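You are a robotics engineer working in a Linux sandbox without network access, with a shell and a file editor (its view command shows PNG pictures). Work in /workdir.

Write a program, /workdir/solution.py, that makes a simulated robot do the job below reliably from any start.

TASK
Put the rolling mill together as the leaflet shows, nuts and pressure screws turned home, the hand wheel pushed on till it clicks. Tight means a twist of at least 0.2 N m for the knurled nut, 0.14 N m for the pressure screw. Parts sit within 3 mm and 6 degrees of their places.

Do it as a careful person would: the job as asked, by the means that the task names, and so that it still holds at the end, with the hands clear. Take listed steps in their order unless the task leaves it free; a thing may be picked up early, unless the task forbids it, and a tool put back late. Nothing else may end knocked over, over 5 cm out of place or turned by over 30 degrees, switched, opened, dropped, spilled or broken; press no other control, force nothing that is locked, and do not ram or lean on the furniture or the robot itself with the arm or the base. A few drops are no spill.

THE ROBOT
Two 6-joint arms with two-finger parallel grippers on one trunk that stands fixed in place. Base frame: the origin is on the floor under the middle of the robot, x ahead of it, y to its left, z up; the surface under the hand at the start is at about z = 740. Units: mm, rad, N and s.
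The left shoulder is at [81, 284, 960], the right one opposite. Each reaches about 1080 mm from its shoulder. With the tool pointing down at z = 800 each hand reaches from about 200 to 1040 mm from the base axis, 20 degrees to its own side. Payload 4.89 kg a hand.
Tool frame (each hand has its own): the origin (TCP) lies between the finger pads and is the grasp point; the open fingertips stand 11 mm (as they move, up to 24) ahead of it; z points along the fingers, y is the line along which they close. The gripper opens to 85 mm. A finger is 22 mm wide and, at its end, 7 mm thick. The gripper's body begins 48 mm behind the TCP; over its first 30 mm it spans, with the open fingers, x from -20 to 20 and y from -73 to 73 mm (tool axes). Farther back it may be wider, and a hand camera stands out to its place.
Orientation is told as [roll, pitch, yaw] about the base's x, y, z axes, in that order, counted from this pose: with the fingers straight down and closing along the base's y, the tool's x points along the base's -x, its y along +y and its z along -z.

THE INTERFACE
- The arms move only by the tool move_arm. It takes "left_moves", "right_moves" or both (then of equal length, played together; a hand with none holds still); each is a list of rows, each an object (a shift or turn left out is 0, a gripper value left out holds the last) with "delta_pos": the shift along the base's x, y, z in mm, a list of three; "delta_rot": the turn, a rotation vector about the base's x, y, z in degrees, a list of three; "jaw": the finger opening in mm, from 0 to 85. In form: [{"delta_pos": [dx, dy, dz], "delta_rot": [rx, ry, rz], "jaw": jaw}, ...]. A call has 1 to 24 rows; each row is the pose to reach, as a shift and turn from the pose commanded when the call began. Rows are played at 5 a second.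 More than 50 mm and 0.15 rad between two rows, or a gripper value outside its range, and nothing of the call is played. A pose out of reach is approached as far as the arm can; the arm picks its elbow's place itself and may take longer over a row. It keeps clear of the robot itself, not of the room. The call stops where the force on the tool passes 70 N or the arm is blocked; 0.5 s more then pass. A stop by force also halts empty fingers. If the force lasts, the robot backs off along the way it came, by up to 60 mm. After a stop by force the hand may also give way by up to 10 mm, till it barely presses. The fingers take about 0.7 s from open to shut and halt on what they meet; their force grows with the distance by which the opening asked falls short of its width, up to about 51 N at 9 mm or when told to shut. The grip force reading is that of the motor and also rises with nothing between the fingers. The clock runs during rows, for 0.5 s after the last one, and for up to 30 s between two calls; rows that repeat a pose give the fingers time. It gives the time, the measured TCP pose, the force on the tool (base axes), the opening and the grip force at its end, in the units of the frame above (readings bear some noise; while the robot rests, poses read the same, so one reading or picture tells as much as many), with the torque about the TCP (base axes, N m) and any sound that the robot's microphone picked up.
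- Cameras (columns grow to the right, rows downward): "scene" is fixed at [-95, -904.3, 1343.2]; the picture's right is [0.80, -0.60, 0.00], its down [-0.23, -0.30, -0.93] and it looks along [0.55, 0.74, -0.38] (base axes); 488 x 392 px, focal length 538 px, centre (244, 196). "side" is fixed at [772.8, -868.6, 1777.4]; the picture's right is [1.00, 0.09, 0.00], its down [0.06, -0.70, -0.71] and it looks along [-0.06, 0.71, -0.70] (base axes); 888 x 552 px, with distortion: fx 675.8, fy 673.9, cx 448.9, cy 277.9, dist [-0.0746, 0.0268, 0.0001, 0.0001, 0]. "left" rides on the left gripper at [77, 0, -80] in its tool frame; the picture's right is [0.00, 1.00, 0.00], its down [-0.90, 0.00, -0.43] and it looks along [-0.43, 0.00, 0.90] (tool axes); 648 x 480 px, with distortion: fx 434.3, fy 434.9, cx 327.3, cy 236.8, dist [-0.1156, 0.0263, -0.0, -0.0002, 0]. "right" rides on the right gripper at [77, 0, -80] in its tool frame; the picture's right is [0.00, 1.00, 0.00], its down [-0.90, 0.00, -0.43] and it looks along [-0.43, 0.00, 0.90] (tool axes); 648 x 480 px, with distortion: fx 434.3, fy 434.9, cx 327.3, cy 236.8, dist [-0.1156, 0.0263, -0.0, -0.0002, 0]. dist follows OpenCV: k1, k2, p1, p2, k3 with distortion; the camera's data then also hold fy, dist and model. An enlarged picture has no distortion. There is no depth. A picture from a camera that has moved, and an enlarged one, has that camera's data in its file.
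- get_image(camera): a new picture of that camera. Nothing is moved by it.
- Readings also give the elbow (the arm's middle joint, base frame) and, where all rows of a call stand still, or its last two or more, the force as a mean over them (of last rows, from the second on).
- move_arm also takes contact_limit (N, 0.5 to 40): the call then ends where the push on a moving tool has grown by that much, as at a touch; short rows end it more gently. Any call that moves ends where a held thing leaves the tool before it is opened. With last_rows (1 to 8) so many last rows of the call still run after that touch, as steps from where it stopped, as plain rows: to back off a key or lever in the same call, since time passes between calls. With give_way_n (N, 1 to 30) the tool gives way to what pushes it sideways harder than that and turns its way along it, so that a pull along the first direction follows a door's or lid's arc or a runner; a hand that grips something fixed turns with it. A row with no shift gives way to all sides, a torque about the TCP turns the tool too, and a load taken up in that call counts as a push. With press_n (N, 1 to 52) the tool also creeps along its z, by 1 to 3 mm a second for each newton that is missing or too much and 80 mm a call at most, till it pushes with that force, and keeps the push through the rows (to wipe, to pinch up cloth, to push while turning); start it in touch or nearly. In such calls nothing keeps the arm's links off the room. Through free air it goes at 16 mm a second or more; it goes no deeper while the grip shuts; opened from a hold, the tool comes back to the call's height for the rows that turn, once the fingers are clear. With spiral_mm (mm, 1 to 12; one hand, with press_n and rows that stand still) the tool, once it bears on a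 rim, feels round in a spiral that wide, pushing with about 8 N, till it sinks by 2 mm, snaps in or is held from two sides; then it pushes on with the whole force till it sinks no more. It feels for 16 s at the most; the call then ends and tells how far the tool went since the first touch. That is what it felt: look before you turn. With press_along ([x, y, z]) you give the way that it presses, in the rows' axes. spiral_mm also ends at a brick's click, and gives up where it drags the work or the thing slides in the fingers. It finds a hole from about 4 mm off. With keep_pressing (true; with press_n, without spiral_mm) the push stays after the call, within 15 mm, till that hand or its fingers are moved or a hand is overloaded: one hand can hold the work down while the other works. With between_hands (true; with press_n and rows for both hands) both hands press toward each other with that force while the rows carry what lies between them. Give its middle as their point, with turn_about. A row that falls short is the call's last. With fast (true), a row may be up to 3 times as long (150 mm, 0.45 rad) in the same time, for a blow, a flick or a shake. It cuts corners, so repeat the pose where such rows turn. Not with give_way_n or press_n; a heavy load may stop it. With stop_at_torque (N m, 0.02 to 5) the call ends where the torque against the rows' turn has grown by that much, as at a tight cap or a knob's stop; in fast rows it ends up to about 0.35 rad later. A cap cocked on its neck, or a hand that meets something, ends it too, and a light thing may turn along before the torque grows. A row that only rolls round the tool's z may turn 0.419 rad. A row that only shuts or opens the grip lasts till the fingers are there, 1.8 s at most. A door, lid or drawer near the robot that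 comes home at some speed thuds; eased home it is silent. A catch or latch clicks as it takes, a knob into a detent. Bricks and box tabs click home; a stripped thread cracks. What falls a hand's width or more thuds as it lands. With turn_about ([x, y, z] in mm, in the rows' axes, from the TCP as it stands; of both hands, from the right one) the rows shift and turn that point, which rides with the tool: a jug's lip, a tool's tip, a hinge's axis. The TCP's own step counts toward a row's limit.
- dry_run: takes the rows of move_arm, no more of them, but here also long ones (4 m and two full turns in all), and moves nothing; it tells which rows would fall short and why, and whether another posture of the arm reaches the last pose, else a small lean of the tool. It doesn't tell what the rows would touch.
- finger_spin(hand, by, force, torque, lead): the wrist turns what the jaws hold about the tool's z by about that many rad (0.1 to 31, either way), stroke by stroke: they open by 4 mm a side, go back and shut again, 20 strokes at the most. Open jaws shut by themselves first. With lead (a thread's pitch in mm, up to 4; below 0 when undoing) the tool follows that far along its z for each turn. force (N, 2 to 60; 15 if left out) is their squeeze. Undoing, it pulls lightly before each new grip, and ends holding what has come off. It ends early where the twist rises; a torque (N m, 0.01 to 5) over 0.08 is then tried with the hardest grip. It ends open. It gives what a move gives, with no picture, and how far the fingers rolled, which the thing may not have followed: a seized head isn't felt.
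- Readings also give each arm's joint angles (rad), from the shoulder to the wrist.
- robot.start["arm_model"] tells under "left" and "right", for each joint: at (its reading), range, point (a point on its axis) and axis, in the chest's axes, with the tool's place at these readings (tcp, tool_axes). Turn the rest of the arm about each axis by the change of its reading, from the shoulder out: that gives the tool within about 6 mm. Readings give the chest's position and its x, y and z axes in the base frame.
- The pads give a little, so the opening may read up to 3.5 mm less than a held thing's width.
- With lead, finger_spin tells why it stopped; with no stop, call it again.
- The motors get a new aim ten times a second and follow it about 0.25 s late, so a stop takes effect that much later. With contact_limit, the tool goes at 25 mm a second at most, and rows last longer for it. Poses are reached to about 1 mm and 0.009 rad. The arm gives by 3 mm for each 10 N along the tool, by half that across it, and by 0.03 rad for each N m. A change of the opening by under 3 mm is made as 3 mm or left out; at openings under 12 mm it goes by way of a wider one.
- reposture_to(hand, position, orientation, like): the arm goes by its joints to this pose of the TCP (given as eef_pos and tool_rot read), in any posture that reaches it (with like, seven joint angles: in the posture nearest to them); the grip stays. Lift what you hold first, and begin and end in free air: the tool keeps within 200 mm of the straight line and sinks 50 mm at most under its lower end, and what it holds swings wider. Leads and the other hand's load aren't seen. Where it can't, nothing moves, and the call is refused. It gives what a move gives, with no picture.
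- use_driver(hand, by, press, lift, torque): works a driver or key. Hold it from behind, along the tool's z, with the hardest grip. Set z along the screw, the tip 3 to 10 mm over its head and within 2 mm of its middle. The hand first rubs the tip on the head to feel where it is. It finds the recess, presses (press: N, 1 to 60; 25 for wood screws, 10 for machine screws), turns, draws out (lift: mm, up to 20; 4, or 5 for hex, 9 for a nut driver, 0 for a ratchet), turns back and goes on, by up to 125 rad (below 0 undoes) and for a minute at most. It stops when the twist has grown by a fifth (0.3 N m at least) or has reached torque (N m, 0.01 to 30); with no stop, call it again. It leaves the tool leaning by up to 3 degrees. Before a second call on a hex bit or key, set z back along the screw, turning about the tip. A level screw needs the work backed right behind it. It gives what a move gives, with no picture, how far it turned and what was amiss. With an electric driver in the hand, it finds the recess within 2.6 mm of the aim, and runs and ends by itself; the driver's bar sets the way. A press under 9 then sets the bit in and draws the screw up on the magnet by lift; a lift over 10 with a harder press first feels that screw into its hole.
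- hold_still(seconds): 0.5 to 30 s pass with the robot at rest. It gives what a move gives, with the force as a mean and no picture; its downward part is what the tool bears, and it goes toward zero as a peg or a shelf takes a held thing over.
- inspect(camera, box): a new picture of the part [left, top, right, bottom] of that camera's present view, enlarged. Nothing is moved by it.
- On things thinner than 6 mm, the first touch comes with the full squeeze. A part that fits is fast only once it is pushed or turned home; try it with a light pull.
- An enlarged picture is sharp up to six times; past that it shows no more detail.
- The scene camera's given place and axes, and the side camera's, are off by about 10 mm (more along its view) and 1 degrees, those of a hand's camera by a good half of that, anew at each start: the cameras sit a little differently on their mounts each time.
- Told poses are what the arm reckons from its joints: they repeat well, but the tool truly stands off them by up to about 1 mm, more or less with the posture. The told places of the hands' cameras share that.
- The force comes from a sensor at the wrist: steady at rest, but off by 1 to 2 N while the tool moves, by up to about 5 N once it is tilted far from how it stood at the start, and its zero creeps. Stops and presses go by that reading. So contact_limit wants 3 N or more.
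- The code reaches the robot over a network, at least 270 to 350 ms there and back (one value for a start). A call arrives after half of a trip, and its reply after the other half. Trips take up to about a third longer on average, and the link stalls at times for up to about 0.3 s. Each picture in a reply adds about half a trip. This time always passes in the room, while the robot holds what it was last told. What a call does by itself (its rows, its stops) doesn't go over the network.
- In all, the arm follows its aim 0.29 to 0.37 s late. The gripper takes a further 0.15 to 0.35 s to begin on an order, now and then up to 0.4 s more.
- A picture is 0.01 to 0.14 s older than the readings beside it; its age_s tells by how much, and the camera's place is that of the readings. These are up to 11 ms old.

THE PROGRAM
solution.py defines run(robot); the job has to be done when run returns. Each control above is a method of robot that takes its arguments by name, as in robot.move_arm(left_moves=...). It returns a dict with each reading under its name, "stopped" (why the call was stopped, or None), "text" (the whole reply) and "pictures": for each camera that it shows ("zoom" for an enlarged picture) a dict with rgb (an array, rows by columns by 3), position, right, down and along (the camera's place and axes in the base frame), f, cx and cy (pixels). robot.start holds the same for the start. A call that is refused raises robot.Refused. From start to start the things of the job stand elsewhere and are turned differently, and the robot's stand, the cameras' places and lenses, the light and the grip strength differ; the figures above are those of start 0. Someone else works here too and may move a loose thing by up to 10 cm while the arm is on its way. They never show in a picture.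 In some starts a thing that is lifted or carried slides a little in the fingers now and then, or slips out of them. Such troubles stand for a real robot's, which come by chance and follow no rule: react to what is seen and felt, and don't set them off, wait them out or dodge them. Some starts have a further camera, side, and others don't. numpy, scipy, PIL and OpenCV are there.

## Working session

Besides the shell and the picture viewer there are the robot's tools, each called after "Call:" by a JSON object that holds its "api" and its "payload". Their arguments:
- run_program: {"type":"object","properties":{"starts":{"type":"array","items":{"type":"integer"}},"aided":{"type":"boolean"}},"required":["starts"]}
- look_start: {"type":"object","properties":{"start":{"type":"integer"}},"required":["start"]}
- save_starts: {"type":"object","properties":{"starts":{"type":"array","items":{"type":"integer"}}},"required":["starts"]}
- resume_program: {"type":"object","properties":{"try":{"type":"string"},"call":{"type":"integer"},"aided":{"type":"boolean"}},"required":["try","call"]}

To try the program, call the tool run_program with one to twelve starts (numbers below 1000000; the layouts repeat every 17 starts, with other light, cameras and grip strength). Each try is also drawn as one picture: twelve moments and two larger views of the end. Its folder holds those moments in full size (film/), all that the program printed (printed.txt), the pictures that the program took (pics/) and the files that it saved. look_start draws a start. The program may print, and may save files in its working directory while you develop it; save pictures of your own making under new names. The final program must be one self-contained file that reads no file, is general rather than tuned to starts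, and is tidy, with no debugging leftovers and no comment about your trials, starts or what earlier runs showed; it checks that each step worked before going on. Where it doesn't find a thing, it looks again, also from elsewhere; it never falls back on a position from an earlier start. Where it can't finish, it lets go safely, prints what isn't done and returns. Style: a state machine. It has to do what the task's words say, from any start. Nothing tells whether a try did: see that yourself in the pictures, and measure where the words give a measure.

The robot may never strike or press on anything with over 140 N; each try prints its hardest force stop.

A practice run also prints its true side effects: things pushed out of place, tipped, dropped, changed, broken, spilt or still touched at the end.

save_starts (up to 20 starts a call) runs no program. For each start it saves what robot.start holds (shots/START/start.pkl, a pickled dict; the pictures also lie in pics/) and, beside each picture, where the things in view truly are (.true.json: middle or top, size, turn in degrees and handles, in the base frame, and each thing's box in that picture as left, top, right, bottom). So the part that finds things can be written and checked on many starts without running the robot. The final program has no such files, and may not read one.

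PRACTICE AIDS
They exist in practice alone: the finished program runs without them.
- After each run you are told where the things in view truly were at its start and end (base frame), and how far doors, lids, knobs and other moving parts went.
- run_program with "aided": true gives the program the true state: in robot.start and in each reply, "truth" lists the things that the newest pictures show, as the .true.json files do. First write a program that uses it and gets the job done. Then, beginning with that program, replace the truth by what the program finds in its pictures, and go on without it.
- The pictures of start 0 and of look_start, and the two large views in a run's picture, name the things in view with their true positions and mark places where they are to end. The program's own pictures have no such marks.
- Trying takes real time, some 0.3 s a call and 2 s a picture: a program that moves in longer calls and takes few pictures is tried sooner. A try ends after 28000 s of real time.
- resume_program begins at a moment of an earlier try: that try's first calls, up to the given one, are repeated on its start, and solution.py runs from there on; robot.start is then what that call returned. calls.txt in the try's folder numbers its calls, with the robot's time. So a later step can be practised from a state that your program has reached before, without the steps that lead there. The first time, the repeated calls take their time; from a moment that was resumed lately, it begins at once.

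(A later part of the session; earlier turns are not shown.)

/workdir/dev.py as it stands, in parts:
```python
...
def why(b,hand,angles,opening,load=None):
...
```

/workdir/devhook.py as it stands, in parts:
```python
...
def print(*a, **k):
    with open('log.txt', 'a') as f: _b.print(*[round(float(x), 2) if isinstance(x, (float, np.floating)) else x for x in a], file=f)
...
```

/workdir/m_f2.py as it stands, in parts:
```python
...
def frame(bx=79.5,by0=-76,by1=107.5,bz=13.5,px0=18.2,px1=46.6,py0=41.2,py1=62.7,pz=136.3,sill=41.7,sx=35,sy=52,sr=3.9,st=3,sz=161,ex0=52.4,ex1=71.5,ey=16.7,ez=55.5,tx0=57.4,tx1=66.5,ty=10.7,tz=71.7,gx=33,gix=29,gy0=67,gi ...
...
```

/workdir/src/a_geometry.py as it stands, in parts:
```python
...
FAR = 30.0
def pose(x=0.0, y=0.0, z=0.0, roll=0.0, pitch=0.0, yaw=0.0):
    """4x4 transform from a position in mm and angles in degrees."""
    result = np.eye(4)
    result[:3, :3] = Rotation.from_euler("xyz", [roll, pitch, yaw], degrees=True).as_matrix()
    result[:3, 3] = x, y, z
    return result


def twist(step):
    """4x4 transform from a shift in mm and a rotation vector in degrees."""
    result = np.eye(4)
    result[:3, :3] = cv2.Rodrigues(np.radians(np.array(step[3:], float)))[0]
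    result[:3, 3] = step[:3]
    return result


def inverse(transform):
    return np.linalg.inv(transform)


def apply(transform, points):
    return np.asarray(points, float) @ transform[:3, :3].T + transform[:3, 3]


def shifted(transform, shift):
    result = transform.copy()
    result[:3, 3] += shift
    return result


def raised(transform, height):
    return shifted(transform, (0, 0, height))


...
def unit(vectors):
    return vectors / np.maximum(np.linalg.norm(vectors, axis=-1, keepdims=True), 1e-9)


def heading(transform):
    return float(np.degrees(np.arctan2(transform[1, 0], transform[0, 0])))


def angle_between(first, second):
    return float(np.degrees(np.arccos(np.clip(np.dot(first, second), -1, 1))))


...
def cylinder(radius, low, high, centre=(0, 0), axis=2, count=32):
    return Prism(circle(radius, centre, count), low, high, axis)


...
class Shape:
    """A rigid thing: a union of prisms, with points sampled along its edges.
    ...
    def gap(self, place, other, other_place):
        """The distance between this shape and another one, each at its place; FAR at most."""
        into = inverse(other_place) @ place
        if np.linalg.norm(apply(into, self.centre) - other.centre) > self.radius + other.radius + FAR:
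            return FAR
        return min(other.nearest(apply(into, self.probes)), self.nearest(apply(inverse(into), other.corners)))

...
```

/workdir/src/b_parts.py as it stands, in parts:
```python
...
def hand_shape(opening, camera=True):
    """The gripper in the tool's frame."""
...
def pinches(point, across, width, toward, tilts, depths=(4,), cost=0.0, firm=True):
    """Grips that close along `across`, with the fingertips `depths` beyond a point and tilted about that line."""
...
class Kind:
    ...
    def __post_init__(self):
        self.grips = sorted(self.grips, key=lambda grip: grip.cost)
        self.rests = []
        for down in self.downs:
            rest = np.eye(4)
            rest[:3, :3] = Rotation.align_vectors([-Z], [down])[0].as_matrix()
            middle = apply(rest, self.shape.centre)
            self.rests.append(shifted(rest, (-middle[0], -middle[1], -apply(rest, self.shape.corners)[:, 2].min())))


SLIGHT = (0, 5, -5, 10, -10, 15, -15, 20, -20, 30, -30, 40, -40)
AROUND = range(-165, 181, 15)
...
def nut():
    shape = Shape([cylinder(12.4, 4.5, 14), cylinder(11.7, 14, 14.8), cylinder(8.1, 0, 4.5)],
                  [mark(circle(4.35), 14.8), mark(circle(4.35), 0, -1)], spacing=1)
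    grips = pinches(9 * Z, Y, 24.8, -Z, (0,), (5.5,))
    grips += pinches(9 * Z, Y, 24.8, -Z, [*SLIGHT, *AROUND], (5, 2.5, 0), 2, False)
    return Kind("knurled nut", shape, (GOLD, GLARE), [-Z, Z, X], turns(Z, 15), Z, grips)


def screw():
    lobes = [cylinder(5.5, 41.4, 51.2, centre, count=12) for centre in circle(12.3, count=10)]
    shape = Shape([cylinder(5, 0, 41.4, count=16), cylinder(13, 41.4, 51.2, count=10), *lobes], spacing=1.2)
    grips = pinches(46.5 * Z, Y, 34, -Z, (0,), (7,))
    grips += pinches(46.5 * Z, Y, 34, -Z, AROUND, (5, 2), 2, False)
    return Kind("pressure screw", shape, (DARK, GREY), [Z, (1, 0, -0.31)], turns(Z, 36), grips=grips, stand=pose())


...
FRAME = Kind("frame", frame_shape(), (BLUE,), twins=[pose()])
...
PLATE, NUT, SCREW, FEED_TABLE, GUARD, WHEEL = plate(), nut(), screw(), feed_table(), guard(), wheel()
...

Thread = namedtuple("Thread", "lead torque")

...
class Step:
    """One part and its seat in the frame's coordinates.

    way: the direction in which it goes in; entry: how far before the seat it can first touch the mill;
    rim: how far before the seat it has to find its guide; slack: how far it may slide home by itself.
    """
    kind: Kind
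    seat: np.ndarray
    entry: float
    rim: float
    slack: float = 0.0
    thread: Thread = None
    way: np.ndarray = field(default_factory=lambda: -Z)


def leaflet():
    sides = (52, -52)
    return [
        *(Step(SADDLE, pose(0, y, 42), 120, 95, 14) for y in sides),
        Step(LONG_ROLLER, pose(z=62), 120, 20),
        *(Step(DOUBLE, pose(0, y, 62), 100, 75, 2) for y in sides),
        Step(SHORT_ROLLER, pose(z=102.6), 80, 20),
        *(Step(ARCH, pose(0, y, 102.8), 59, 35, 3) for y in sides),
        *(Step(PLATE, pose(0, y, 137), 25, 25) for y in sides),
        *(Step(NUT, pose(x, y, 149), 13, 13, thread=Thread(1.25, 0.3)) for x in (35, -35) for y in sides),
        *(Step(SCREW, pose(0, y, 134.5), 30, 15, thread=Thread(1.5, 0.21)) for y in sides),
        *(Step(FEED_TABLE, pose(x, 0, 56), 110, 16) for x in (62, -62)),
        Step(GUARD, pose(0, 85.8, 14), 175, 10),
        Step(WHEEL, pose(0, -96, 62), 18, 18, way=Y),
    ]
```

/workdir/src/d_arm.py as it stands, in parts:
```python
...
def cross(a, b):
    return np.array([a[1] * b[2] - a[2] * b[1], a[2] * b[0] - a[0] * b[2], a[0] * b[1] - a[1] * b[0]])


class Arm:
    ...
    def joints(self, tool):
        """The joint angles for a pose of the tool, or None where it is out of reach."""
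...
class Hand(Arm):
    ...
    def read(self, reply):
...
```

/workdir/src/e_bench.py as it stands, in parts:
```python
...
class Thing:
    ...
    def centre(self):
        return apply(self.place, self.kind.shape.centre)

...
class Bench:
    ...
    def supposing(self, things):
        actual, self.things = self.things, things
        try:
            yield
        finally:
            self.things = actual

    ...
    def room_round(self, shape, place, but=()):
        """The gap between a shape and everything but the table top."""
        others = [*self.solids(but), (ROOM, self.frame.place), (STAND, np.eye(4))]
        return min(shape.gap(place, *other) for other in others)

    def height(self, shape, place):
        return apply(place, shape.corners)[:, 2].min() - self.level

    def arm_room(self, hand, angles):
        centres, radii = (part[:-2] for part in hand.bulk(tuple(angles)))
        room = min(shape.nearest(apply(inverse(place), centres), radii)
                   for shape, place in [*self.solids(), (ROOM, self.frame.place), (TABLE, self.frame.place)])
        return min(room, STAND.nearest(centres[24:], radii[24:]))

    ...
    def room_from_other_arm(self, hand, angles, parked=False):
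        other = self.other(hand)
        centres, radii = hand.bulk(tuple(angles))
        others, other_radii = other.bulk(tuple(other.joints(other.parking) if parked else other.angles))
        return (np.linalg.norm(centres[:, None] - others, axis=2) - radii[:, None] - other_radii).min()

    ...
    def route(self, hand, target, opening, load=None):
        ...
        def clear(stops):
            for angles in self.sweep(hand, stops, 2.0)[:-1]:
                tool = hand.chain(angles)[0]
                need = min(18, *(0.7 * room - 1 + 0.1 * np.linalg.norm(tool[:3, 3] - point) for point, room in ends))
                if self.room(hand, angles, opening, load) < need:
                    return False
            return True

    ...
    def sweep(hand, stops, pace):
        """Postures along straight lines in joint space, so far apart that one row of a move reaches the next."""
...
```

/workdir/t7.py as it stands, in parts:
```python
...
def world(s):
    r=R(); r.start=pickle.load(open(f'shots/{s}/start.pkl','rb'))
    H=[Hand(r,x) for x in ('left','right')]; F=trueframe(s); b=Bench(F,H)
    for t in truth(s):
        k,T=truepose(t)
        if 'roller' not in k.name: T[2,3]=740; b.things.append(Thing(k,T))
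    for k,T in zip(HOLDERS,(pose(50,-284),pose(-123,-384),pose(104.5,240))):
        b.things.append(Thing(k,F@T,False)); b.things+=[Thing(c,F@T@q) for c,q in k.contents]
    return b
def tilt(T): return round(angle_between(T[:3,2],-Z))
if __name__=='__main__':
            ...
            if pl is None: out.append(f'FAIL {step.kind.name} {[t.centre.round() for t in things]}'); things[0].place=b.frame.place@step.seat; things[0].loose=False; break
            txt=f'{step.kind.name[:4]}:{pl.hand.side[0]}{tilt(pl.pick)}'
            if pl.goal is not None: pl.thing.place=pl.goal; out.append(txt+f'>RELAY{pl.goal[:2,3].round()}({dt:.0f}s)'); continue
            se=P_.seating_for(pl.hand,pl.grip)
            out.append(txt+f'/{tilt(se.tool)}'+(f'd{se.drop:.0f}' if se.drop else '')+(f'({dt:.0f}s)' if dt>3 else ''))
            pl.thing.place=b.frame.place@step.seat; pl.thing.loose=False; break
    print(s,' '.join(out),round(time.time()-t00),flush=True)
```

```bash
cd /workdir && cat > src/g_plan.py <<'EOF'


# ---------------------------------------------------------------- planning

# The tool's pose and opening for taking a thing, and the thing's place in the tool's frame once it is gripped.
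Pick = namedtuple("Pick", "cost tool opening held")
# The tool's pose with the part in its seat, the part's turn and lean there, and how far before that it is let go.
Seating = namedtuple("Seating", "cost tool turn drop")
# `goal` is a place on the table, or None for the seat in the mill.
Plan = namedtuple("Plan", "hand thing grip pick goal")

STAND_OFF = 60.0


def effort(tool, angles):
    """How unhandy a posture is: a tilted tool, a stretched arm, a wrist near the end of its turn."""
    return (angle_between(tool[:3, 2], -Z) / 12 + 6 * max(0.0, 0.6 - angles[2]) + 0.2 * abs(angles[5])
            + 2 * max(0.0, abs(angles[5]) - 2.5))


@functools.cache
def clears_own_part(kind, grip):
    return hand_shape(round(grip.width + 6)).gap(grip.tool, kind.shape, np.eye(4)) > 1.5


@functools.cache
def usable_rests(kind, grip):
    """The resting faces on which a part can be taken or put down with a grip, on a bare table."""
    if not clears_own_part(kind, grip):
        return set()
    corners = hand_shape(round(grip.width)).corners
    return {index for index, rest in enumerate(kind.rests) for tool in (rest @ twin @ grip.tool for twin in kind.twins)
            if tool[2, 2] < -0.45 and apply(tool, corners)[:, 2].min() > 2}


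class Planner:
    """Chooses the arm and the grip for a step, with a stop on the table where no single grip will do.

    whim: how much chance weighs in the choice, so that a step that went wrong is tried in another way.
    """

    def __init__(self, bench, step, whim=0.0):
        self.bench, self.step, self.whim = bench, step, whim
        self.way = bench.frame.place[:3, :3] @ step.way
        self.seatings = {}

    def handiest(self, hand, options, appraise):
        """The cheapest of (tool, detail) options, as (cost, tool, detail, result), or None.

        appraise(tool, detail) gives a further cost and a result, or None where the option won't do.
        """
        reachable = [(effort(tool, angles) + self.whim * self.bench.random.random(), tool, detail)
                     for tool, detail in options if tool[2, 2] < -0.3 and (angles := hand.joints(tool)) is not None]
        best = None
        for cost, tool, detail in sorted(reachable, key=lambda option: option[0]):
            if best is not None and cost >= best[0] - 0.2:
                break
            found = appraise(tool, detail)
            if found is not None and (best is None or cost + found[0] < best[0]):
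                best = cost + found[0], tool, detail, found[1]
        return best

    def room(self, hand, tools, opening, margin, but=()):
        """The least gap round the gripper over some poses; None if that is too small or the arm can't take them."""
        least = FAR
        for tool in tools:
            angles = hand.joints(tool)
            if angles is None or self.bench.arm_room(hand, angles) < 3 * margin:
                return None
            least = min(least, self.bench.room_round(hand_shape(round(opening)), tool, but),
                        self.bench.room_from_other_arm(hand, angles, parked=True) - 20)
            if least < margin:
                return None
        return least

    def pick(self, hand, thing, grip, skew=0, margin=3.0, twins=None):
        """The best way to take a thing with a grip, or None. With a skew, the closing fingers turn it by that angle."""
        shape, slant = thing.kind.shape, np.radians(abs(skew))
        opening = min(85, round(grip.width / np.cos(slant) + 22 * np.tan(slant) + 8 + 2 * margin))
        turned = pose(*thing.centre, yaw=skew) @ shifted(thing.place, -thing.centre)

        def appraise(tool, _):
            if self.bench.height(hand_shape(round(grip.width)), tool) < 0.65 * margin:
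                return None
            if skew and hand_shape(opening).gap(tool, shape, thing.place) < 2:
                return None
            ways = [tool, tool @ pose(z=-STAND_OFF), tool @ pose(z=-20), raised(tool, 40)]
            room = self.room(hand, ways, opening, margin, [thing])
            return None if room is None else (0.3 * max(0.0, 8 - room), None)

        if not clears_own_part(thing.kind, grip) or skew and self.bench.room_round(shape, turned, [thing]) < 2:
            return None
        best = self.handiest(hand, [(turned @ twin @ grip.tool, None) for twin in twins or thing.kind.twins], appraise)
        return best and Pick(best[0], best[1], opening, inverse(best[1]) @ turned)

    def push(self, thing):
        """The hand and the pick with which the fingertips can best push a thing into its seat, or None."""
        options = [(hand, pick) for hand in self.bench.hands for push in thing.kind.pushes
                   if (pick := self.pick(hand, thing, push, margin=1.0))]
        return min(options, key=lambda option: option[1].cost, default=None)

    def seating(self, hand, held, width, margin=1.8):
        """The best way to bring a part, held at a place in the tool's frame, to its seat, or None."""
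        step, seat = self.step, self.bench.frame.place @ self.step.seat

        def appraise(tool, _):
            backs = np.linspace(step.slack, step.entry + 10, int(step.entry / 20) + 2)
            ways = [shifted(tool, -back * self.way) for back in backs] + [step.leaving(tool)]
            room = self.room(hand, ways, width + 8, margin)
            if room is None:
                return None
            drop = step.slack
            while drop > 0 and self.room(hand, [shifted(tool, (1 - drop) * self.way)], width + 8, margin):
                drop -= 1
            return 0.3 * max(0.0, 8 - room) + 0.1 * drop, drop

        side = inverse(seat)[:3, :3] @ unit(np.cross(Z, hand.base - seat[:3, 3]))
        for lean in (0, 1, 2, 3, 4) if step.thread else (0,):
            tipped = pose(z=step.rim) @ twist(np.r_[0, 0, 0, lean * side]) @ pose(z=-step.rim)
            options = [(seat @ tipped @ twin @ inverse(held), tipped @ twin) for twin in step.kind.twins]
            best = self.handiest(hand, options, appraise)
            if best:
                return Seating(best[0] + 3 * lean, *best[1:])
        return None

    def seating_for(self, hand, grip):
        """The seating for a grip. A threaded part may be set in with any grip, and gripped anew to be turned."""
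        if (hand, grip) not in self.seatings:
            fit = (grip.firm or self.step.thread) and clears_own_part(self.step.kind, grip)
            self.seatings[hand, grip] = self.seating(hand, inverse(grip.tool), grip.width) if fit else None
        return self.seatings[hand, grip]

    def direct(self, things, **leeway):
        """The cheapest plan that takes one of the things straight to its seat, or None."""
        best, least = None, np.inf
        for grip, hand, thing in itertools.product(self.step.kind.grips, self.bench.hands, things):
            if grip.cost >= least - 0.5:
                break
            seating = self.seating_for(hand, grip)
            pick = seating and grip.cost + seating.cost < least - 0.3 and self.pick(hand, thing, grip, **leeway)
            if pick and grip.cost + seating.cost + pick.cost < least:
                best, least = Plan(hand, thing, grip, pick, None), grip.cost + seating.cost + pick.cost
        return best

    @functools.cached_property
    def regrips(self):
        """For each resting face, how many stops on the table it takes till a grip can fit the part."""
        kind, needed = self.step.kind, {}
        for grip in kind.grips:
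            rests = usable_rests(kind, grip) - set(needed)
            if rests and any(self.seating_for(hand, grip) for hand in self.bench.hands):
                needed.update(dict.fromkeys(rests, 0))
        for count in (1, 2, 3):
            known = set(needed)
            for grip in kind.grips:
                if usable_rests(kind, grip) & known:
                    needed.update(dict.fromkeys(usable_rests(kind, grip) - known, count))
        return needed

    def free_spots(self, hand, thing):
        """Bare spots on the table, the best for a hand to work at first."""
        radius = thing.kind.shape.radius + 22
        clearing = Shape([cylinder(radius, 1, 60, count=10)], spacing=10)
        spots = apply(self.bench.frame.place, [(x, y, 0) for x in np.linspace(radius - 235, 160, 9)
                                               for y in range(-480, 421, 30)])
        shared = np.array([560, hand.sign * 90, self.bench.level])
        for spot in sorted(spots, key=lambda spot: np.linalg.norm(spot - shared)):
            place = pose(*spot)
            if (self.bench.room_round(clearing, place) > 0
                    and FRAME.shape.gap(self.bench.frame.place, clearing, place) > 15):
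                yield spot

    def set_down(self, hand, thing, grip, rest, final):
        """A place on the table, on a resting face, where a hand can leave a thing that it holds, or None."""
        others = [other for other in self.bench.things if other is not thing]

        def appraise(_, place):
            there = Thing(thing.kind, place)
            with self.bench.supposing([*others, there]):
                fine = self.pick(hand, there, grip, twins=[pose()]) and (not final or self.direct([there]))
            return (0, None) if fine else None

        upright = min((rest @ twin for twin in thing.kind.twins), key=lambda place: (place @ grip.tool)[2, 2])
        for spot in itertools.islice(self.free_spots(hand, thing), 0, 30, 3):
            places = [pose(*spot, yaw=yaw) @ upright for yaw in range(0, 360, 15)]
            best = self.handiest(hand, [(place @ grip.tool, place) for place in places], appraise)
            if best:
                return best[2]
        return None

    def relay(self, things, **leeway):
        """A plan that brings one of the things nearer to a pose from which it can be fitted, or None."""
        kind = self.step.kind
        for count in sorted(set(self.regrips.values())):
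            for grip, hand, thing in itertools.product(kind.grips, self.bench.hands, things):
                rests = [index for index in usable_rests(kind, grip) if self.regrips.get(index) == count]
                pick = rests and self.pick(hand, thing, grip, **leeway)
                for index in rests if pick else ():
                    goal = self.set_down(hand, thing, grip, kind.rests[index], count == 0)
                    if goal is not None:
                        return Plan(hand, thing, grip, pick, goal @ inverse(pick.held @ grip.tool)
                                    @ np.eye(4) if False else goal)
        return None

    def make_room(self, things):
        """A plan that takes a loose neighbour away from one of the things, or None."""
        for thing, other in itertools.product(things, self.bench.things):
            if other.loose and other not in things and thing.kind.shape.gap(thing.place, other.kind.shape, other.place) < FAR:
                for grip, hand in itertools.product(other.kind.grips, self.bench.hands):
                    pick = 0 in usable_rests(other.kind, grip) and other.kind.stand is None and self.pick(hand, other, grip)
                    goal = self.set_down(hand, other, grip, other.kind.rests[0], False) if pick else None
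                    if goal is not None:
                        return Plan(hand, other, grip, pick, goal)
        return None

    def plan(self, things):
        for leeway in ({}, *({"skew": skew} for skew in (15, -15, 28, -28, 40, -40)), {"margin": 1.0}):
            plan = self.direct(things, **leeway) or self.relay(things, **leeway)
            if plan:
                return plan
        return self.make_room(things)
EOF
python3 - <<'EOF'
s=open('/workdir/src/g_plan.py').read()
s=s.replace('''                        return Plan(hand, thing, grip, pick, goal @ inverse(pick.held @ grip.tool)
                                    @ np.eye(4) if False else goal)
''','''                        return Plan(hand, thing, grip, pick, goal)
''')
s=s.replace('''        best = self.handiest(hand, [(turned @ twin @ grip.tool, None) for twin in twins or thing.kind.twins], appraise)
        return best and Pick(best[0], best[1], opening, inverse(best[1]) @ turned)''','''        best = self.handiest(hand, [(turned @ twin @ grip.tool, None) for twin in twins or thing.kind.twins], appraise)
        return best and Pick(best[0], best[1], opening)''')
s=s.replace('''# The tool's pose and opening for taking a thing, and the thing's place in the tool's frame once it is gripped.
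Pick = namedtuple("Pick", "cost tool opening held")''','''# The tool's pose and opening for taking a thing.
Pick = namedtuple("Pick", "cost tool opening")''')
open('/workdir/src/g_plan.py','w').write(s)
s=open('/workdir/src/b_parts.py').read()
s=s.replace('''    way: np.ndarray = field(default_factory=lambda: -Z)
''','''    way: np.ndarray = field(default_factory=lambda: -Z)

    @property
    def clicks(self):
        return self.kind is WHEEL

    @property
    def guided(self):
        """So near to its seat the part has surely found its guide."""
        if self.thread:
            return (self.thread.length + self.rim) / 2
        return self.rim / 2 if self.clicks else self.slack + 3

    def leaving(self, tool):
        """The pose to which the open hand draws back from the seat."""
        return raised(tool, self.entry + 10) if self.way[2] else tool @ pose(z=-50)
''')
s=s.replace('namedtuple("Thread", "lead torque")','namedtuple("Thread", "lead length torque")').replace("Thread(1.25, 0.3)","Thread(1.25, 9.4, 0.3)").replace("Thread(1.5, 0.21)","Thread(1.25, 7.7, 0.21)")
s=s.replace('''        self.rests = []
''','''        top = np.array([0, 0, self.shape.high[2] + 3])
        self.pushes = self.pushes or pinches(top, Y, 13, -Z, (0,), (0,)) + pinches(top + 3 * Z, Y, 13, -Z, (20, -20), (0,))
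        self.rests = []
''')
s=s.replace("grips += pinches(9 * Z, Y, 24.8, -Z, [*SLIGHT, *AROUND], (5, 2.5, 0), 2, False)","grips += pinches(9 * Z, Y, 24.8, -Z, [*SLIGHT[3:], *AROUND], (5, 2.5, 0), 12, False)")
s=s.replace("grips += pinches(46.5 * Z, Y, 34, -Z, AROUND, (5, 2), 2, False)","grips += pinches(46.5 * Z, Y, 34, -Z, AROUND, (5, 2), 12, False)")
open('/workdir/src/b_parts.py','w').write(s)
s=open('/workdir/src/e_bench.py').read()
s=s.replace("self.sweep(hand, stops, 2.0)[:-1]","self.sweep(hand, stops, 1.0)[:-1]")
open('/workdir/src/e_bench.py','w').write(s)
s=open('/workdir/t7.py').read()
s=s.replace("tilt(pl.pick)}'","tilt(pl.pick.tool)}'+(f'S{pl.pick.opening}' if pl.pick.opening>pl.grip.width+15 else '')+('' if pl.grip.firm else 'nf')")
s=s.replace("    return b\n","    b.things.append(Thing(NUT,F@pose(-200,-200)))\n    for h in H: h.angles=h.joints(h.parking)\n    return b\n",1)
s=s.replace("pl.thing.loose=False; break\n","pl.thing.loose=False\n            if step.clicks: q=P_.push(pl.thing); out.append('push'+(q[0].side[0]+str(tilt(q[1].tool)) if q else 'FAIL'))\n            break\n")
s=s.replace("out.append(txt+f'/{tilt(se.tool)}'","(tilt(pl.pick.tool)+tilt(se.tool)>0 or dt>3) and out.append(txt+f'/{tilt(se.tool)}'")
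open('/workdir/t7.py','w').write(s)
EOF
export OMP_NUM_THREADS=1 OPENBLAS_NUM_THREADS=1; (python3 t7.py 0 1 2 3 4 5 6 7 8 > o1.txt 2>&1 &  python3 t7.py 9 10 11 12 13 14 15 16 > o2.txt 2>&1; wait); cat o1.txt o2.txt
```

```text
0 arch:l30/30d2 brid:r5/5 gear:l10/10 hand:r0/60 pushl36 16
1 long:r8/13 shor:r10/20 brid:l30S45/30 knur:l0/3 knur:l10nf/10(9s) knur:r30nf/30(19s) FAIL feed table [array([755., -70., 756.]), array([ 738., -156.,  756.])] hand:r0/60 pushr35 40
2 long:r8/8 doub:l15>RELAY[621. 100.](1s) shor:r0/10 brid:l10/10 brid:l30S53/30(3s) knur:r0/4(10s) knur:r10nf/10(18s) hand:r0/60 pushr35 42
3 sadd:l15>RELAY[710. 100.](1s) brid:l5/5 brid:l30S53/30(4s) hand:l0/60 pushl35 18
4 doub:l60nf>RELAY[571. 170.](2s) brid:l5/5 FAIL bridge plate [array([575., 523., 746.])] hand:r0/60 pushr35 18
5 hand:l0/60 pushl35 13
6 arch:l15/15d1(3s) brid:l5/5 brid:l15/15 hand:l0/60 pushl35 21
7 doub:l10/10 arch:l5/5 brid:l30S45/30 knur:r10nf/10(15s) feed:r15nf>RELAY[577. -80.](7s) hand:r0/60 pushr35 35
8 doub:l60nf>RELAY[621.  80.](2s) brid:l20/20 knur:r0nf/0(10s) knur:l30S54nf/30(35s) feed:l5/5 feed:r15nf>RELAY[ 627. -100.](7s) gear:l5/5 hand:r0/60 pushr35 64
9 long:r8/13 doub:l30>RELAY[671.  70.](1s) doub:l60S60nf>RELAY[671.  70.](5s) shor:r10/20 arch:l30nf>RELAY[668.  70.](2s) brid:l30S45/30 brid:l30S53/30 knur:l0/3 FAIL feed table [array([733., 147., 756.]), array([ 733., -113.,  756.])] hand:r0/60 pushr35 21
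10 doub:l10/10 brid:l10/10 brid:l20/20 hand:l0/60 pushl35 19
11 brid:l10/10 knur:l10nf/10(12s) knur:l15nf/15(25s) feed:l5/5 hand:r0/60 pushr35 48
12 brid:l20/20(3s) hand:l0/60 pushl35 16
13 sadd:l15nf>RELAY[566. 190.](1s) brid:l30/30 knur:l10nf/10(27s) hand:r0/60 pushr35 40
14 gear:l5/5 hand:l0/60 pushl35 13
15 arch:l40>RELAY[568.  10.](3s) brid:l15/15 brid:l20/20 knur:l30S54nf/30(65s) gear:l5>RELAY[603. -50.](1s) hand:r0/60 pushr35 81
16 long:l10/0 shor:r0/20 arch:l15nf>RELAY[618.  90.](2s) knur:l10nf/10(12s) feed:r15/15(6s) gear:l30nf>RELAY[653.   0.](1s) hand:r0/60 pushr35 28
```

```bash
cd /workdir && export OMP_NUM_THREADS=1 OPENBLAS_NUM_THREADS=1; cat > t8.py <<'EOF'
from t7 import *
b=world(1); F=b.frame.place; st=leaflet(); b.things=[b.frame]+[Thing(s.kind,F@s.seat,False) for s in st[:16]]
print(F[:3,3])
for h in b.hands:
  for x in (0,9,15,20):
    row=[]
    for t in (-20,-10,-5,0,5,10,15,20,30):
        best=None
        for g in pinches((x,0,27),Y,56,-Z,(t,),(9,)):
            T=F@st[16].seat@g.tool; w=[]
            for back in (0,30,60,90,120):
                a=h.joints(raised(T,back)); w.append(('reach%d'%back,-99) if a is None else why(b,h,a,64))
            m=min(w,key=lambda q:q[1]); best=m if best is None or m[1]>best[1] else best
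        row.append(f'{t}:{best[0].replace("hand-","")[:8]}{"" if best[1]==-99 else best[1]}')
    print(h.side,x,' '.join(row))
b=world(4); th=[t for t in b.things if t.kind is PLATE]; print(b.frame.place[:3,3],[(t.centre,heading(t.place)) for t in th])
print([(t.kind.name,t.centre.round()) for t in b.things if np.linalg.norm(t.centre-[575,523,746])<130])
EOF
python3 t8.py
```

```text
[850. 100. 740.]
left 0 -20:frame-10.5 -10:frame-6.5 -5:reach120 0:reach30 5:reach0 10:reach0 15:reach0 20:reach0 30:reach0
left 9 -20:frame-6.8 -10:bridge p-3.1 -5:reach90 0:reach0 5:reach0 10:reach0 15:reach0 20:reach0 30:reach0
left 15 -20:knurled -5.7 -10:knurled 1.9 -5:reach90 0:reach0 5:reach0 10:reach0 15:reach0 20:reach0 30:reach0
left 20 -20:knurled -4.7 -10:bridge p4.6 -5:reach60 0:reach0 5:reach0 10:reach0 15:reach0 20:reach0 30:reach0
right 0 -20:reach0 -10:reach0 -5:reach0 0:reach0 5:reach0 10:reach0 15:reach0 20:reach0 30:reach0
right 9 -20:reach0 -10:reach0 -5:reach0 0:reach0 5:reach0 10:reach0 15:reach0 20:reach0 30:reach0
right 15 -20:reach0 -10:reach0 -5:reach0 0:reach0 5:reach0 10:reach0 15:reach0 20:reach0 30:reach0
right 20 -20:reach0 -10:reach0 -5:reach0 0:reach0 5:reach0 10:reach0 15:reach0 20:reach0 30:reach0
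[750.  50. 740.] [(array([733., 424., 746.]), 147.0), (array([575., 523., 746.]), 23.000000000000004)]
[('bridge plate', array([575., 523., 746.])), ('double bearing', array([550., 430., 760.]))]
```

```bash
cd /workdir && ls -la . src && wc -l src/*.py && cat build.py devhook.py
```

```text
.:
total 260
drwxr-xr-x  8 agent agent  4096 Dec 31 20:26 .
drwxr-xr-x 22 root  root   4096 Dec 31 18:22 ..
-rw-r--r--  1 agent agent   578 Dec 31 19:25 build.py
-rw-r--r--  1 agent agent  5206 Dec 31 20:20 dev.py
-rw-r--r--  1 agent agent  4919 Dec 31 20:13 devhook.py
-rw-r--r--  1 agent agent  2472 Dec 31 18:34 exlib.py
-rw-r--r--  1 agent agent  1104 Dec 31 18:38 kin0.py
-rw-r--r--  1 agent agent   609 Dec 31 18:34 leaf.py
-rw-r--r--  1 agent agent  1380 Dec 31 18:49 m_cal.py
-rw-r--r--  1 agent agent  2115 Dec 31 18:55 m_f2.py
-rw-r--r--  1 agent agent  1610 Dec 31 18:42 m_frame.py
-rw-r--r--  1 agent agent  2331 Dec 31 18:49 m_joint.py
-rw-r--r--  1 agent agent  5283 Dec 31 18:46 m_parts.py
-rw-r--r--  1 agent agent   853 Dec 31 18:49 m_w.py
-rw-r--r--  1 agent agent   585 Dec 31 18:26 mont.py
-rw-r--r--  1 agent agent   457 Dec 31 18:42 mounts0.pkl
-rw-r--r--  1 agent agent   457 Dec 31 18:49 mounts1.pkl
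-rw-r--r--  1 agent agent   457 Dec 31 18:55 mounts2.pkl
-rw-r--r--  1 agent agent   939 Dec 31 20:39 o1.txt
-rw-r--r--  1 agent agent   844 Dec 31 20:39 o2.txt
drwxr-xr-x  2 agent agent  4096 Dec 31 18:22 pics
drwxr-xr-x 29 agent agent  4096 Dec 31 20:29 runs
drwxr-xr-x 19 agent agent  4096 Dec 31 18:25 shots
-rw-r--r--  1 agent agent   850 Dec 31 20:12 show.py
-rw-r--r--  1 agent agent 96069 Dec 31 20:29 solution.py
drwxr-xr-x  2 agent agent  4096 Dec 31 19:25 src
drwxr-xr-x  3 agent agent  4096 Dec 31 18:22 start0
-rw-r--r--  1 agent agent   921 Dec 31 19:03 t1.py
-rw-r--r--  1 agent agent   782 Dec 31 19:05 t2.py
-rw-r--r--  1 agent agent   662 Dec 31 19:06 t3.py
-rw-r--r--  1 agent agent  2089 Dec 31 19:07 t4.py
-rw-r--r--  1 agent agent   532 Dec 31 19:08 t5.py
-rw-r--r--  1 agent agent   773 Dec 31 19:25 t6.py
-rw-r--r--  1 agent agent  2055 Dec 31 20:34 t7.py
-rw-r--r--  1 agent agent   947 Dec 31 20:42 t8.py
-rw-r--r--  1 agent agent   592 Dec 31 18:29 tr.py
-rw-r--r--  1 agent agent   657 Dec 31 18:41 tri.py
drwxr-xr-x  2 agent agent  4096 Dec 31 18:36 view
-rw-r--r--  1 agent agent   941 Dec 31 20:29 x_wheel.py

src:
total 108
drwxr-xr-x 2 agent agent  4096 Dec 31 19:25 .
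drwxr-xr-x 8 agent agent  4096 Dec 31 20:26 ..
-rw-r--r-- 1 agent agent  9031 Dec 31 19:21 a_geometry.py
-rw-r--r-- 1 agent agent 13982 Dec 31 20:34 b_parts.py
-rw-r--r-- 1 agent agent  9568 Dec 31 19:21 c_vision.py
-rw-r--r-- 1 agent agent  7477 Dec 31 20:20 d_arm.py
-rw-r--r-- 1 agent agent  7860 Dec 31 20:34 e_bench.py
-rw-r--r-- 1 agent agent 11814 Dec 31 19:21 f_search.py
-rw-r--r-- 1 agent agent 11634 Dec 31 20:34 g_plan.py
-rw-r--r-- 1 agent agent  4211 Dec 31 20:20 h_crew.py
-rw-r--r-- 1 agent agent 12147 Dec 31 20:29 z_job.py
  217 src/a_geometry.py
  288 src/b_parts.py
  181 src/c_vision.py
  150 src/d_arm.py
  163 src/e_bench.py
  233 src/f_search.py
  220 src/g_plan.py
   82 src/h_crew.py
  274 src/z_job.py
 1808 total
import glob,sys,pickle,base64,zlib
s=''.join(open(f).read() for f in sorted(glob.glob('/workdir/src/*.py')))
if 'final' not in sys.argv: s+=open('/workdir/devhook.py').read()
for a in sys.argv[1:]:
    if a.endswith('.py'): s+='\n'+open(a).read()
    elif a.endswith('.pkl'):
        s+='\nRESUME = '+repr(base64.b64encode(zlib.compress(open(a,'rb').read())).decode())+'\n'; print('resume at call',pickle.load(open(a,'rb'))['calls'])
    elif '=' in a: s+='\n'+a+'\n'
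open('/workdir/solution.py','w').write(s)
compile(s,'solution.py','exec'); print(len(s.splitlines()),'lines')


# ---- development only
import pickle as _pk, time as _time, builtins as _b, base64 as _b64, zlib as _zl, traceback as _tb
np.set_printoptions(precision=2, suppress=True, linewidth=200)
_count = itertools.count()
_calls = [0]; _clock = [0.0]
RESUME = None; STOP_AT = 99; EXTRA = None
def print(*a, **k):
    with open('log.txt', 'a') as f: _b.print(*[round(float(x), 2) if isinstance(x, (float, np.floating)) else x for x in a], file=f)
_picture = Hand.picture
def _saving(self, data):
    n = next(_count)
    d = dict(data, rgb=cv2.imencode('.png', np.asarray(data['rgb']))[1], side=self.side, told=TOLD_MOUNT, mount=self.mount, opening=self.opening,
             state=_dump(_job[0]) if _job and _job[0].bench else None)
    _pk.dump(d, open(f'p{n:03d}.pkl', 'wb'))
    print(f'  [p{n:03d} {self.side}]')
    return _picture(self, data)
Hand.picture = _saving
_job = []
class _Robot:
    def __init__(self, robot): self._r = robot; self.start = robot.start; self.Refused = robot.Refused
    def __getattr__(self, name):
        def call(**k):
            _calls[0] += 1
            try: r = getattr(self._r, name)(**k)
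            except self.Refused as e: print(f'  #{_calls[0]} {name} REFUSED {e}'); raise
            if name not in ('get_image', 'inspect', 'dry_run'):
                side = k.get('hand') or ('left' if 'left_moves' in k else 'right'); rows = k.get(side + '_moves', ())
                o = {a: (np.round(b, 2) if not isinstance(b, (str, bool)) else b) for a, b in k.items() if 'moves' not in a and a != 'hand'}
                jaw = [x['jaw'] for x in rows if 'jaw' in x]; _clock[0] = r.get('clock', 0)
                snd = [l for l in r['text'].splitlines() if any(w in l.lower() for w in ('sound', 'heard', 'click', 'thud', 'crack'))]
                print(f"  #{_calls[0]} t={_clock[0]:.0f} {name[:6]} {side[0]}{len(rows)} {jaw or ''}{o or ''} -> {np.array(r[side+'_eef_pos'])} F{np.array(r[side+'_ft_force'])} w{r[side+'_grip_width']}",
                      ('STOP ' + r['stopped'][:70]) if r['stopped'] else '', *snd)
                if name != 'move_arm' or 'press_n' in k: print('     TEXT', ' | '.join(l for l in r['text'].splitlines() if not l.startswith(('left_', 'right_', 'chest', 'clock'))), 'torque', r[side + '_wrist_torque'])
            return r
        return call
_KINDS = {k.name: k for k in [FRAME, *HOLDERS, *PARTS]}
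def _dump(job):
    th = job.bench.things
    return dict(things=[(t.kind.name, t.place, t.loose, t.score) for t in th], fitted=[th.index(t) for t in job.fitted if t in th], held=job.held, calls=_calls[0],
                mounts=[((h.bias, h.looks), h.mount, h.aim) for h in job.hands], start=_START[0])
_START = [None]
def _run_states(self, state):
    while state:
        if state.__name__ == 'choose':
            _pk.dump(_dump(self), open(f'state{len(self.fitted):02d}_{_calls[0]}.pkl', 'wb'))
            if len(self.fitted) >= STOP_AT: return
        print(f'== {state.__name__} step {len(self.fitted)} {self.step.kind.name if len(self.fitted) < len(self.steps) else ""} cpu {_time.process_time():.0f}')
        state = _one(self, state)
        if state and state.__name__ == 'approach' and self.plan:
            p = self.plan; print('plan', p.hand.side, p.thing.centre, 'tilt', angle_between(p.pick[:3, 2], -Z), 'w', p.grip.width, 'goal', None if p.goal is None else p.goal[:3, 3])
def _one(self, state):
    if hasattr(self, 'advance'): return self.advance(state)
    try: return state()
    except (Trouble, self.robot.Refused) as trouble:
        print(f'Trouble: {trouble}'); return self.recover
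Job.run = _run_states
_real_run = run
_init = Job.__init__
STEPS = None
def _init2(self, robot):
    _init(self, robot); _job.append(self)
    if STEPS: self.steps = [self.steps[i] for i in STEPS] + [s for i, s in enumerate(self.steps) if i not in STEPS]
Job.__init__ = _init2
def run(robot):
    try: _dev_run(_Robot(robot))
    except Exception: print(_tb.format_exc()); raise
def _dev_run(robot):
    if RESUME is None:
        s = robot.start; _START[0] = {'arm_model': s['arm_model'], 'chest position': s['chest position']}
        return _real_run(robot)
    d = _pk.loads(_zl.decompress(_b64.b64decode(RESUME))); _START[0] = d['start']; _calls[0] = d['calls']
    now = robot._r.hold_still(seconds=0.5); _calls[0] += 1
    fake = dict(position=[0, 0, 0], right=X, down=Y, along=Z)
    robot.start = {**now, **d['start'], 'pictures': {'left': fake, 'right': fake}}
    job = Job(robot)
    for h, (told, mount, aim) in zip(job.hands, d['mounts']): (h.bias, h.looks), h.mount, h.aim = told, mount, aim; h.read(now)
    things = [Thing(_KINDS[n], p, l, s) for n, p, l, s in d['things']]
    job.bench = Bench(things[0].place, job.hands); job.bench.frame = things[0]; job.bench.things = things
    job.crew = Crew(job.hands, job.bench); job.fitted = [things[i] for i in d['fitted']]
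    if EXTRA: return EXTRA(job)
    job.run(job.choose)
```

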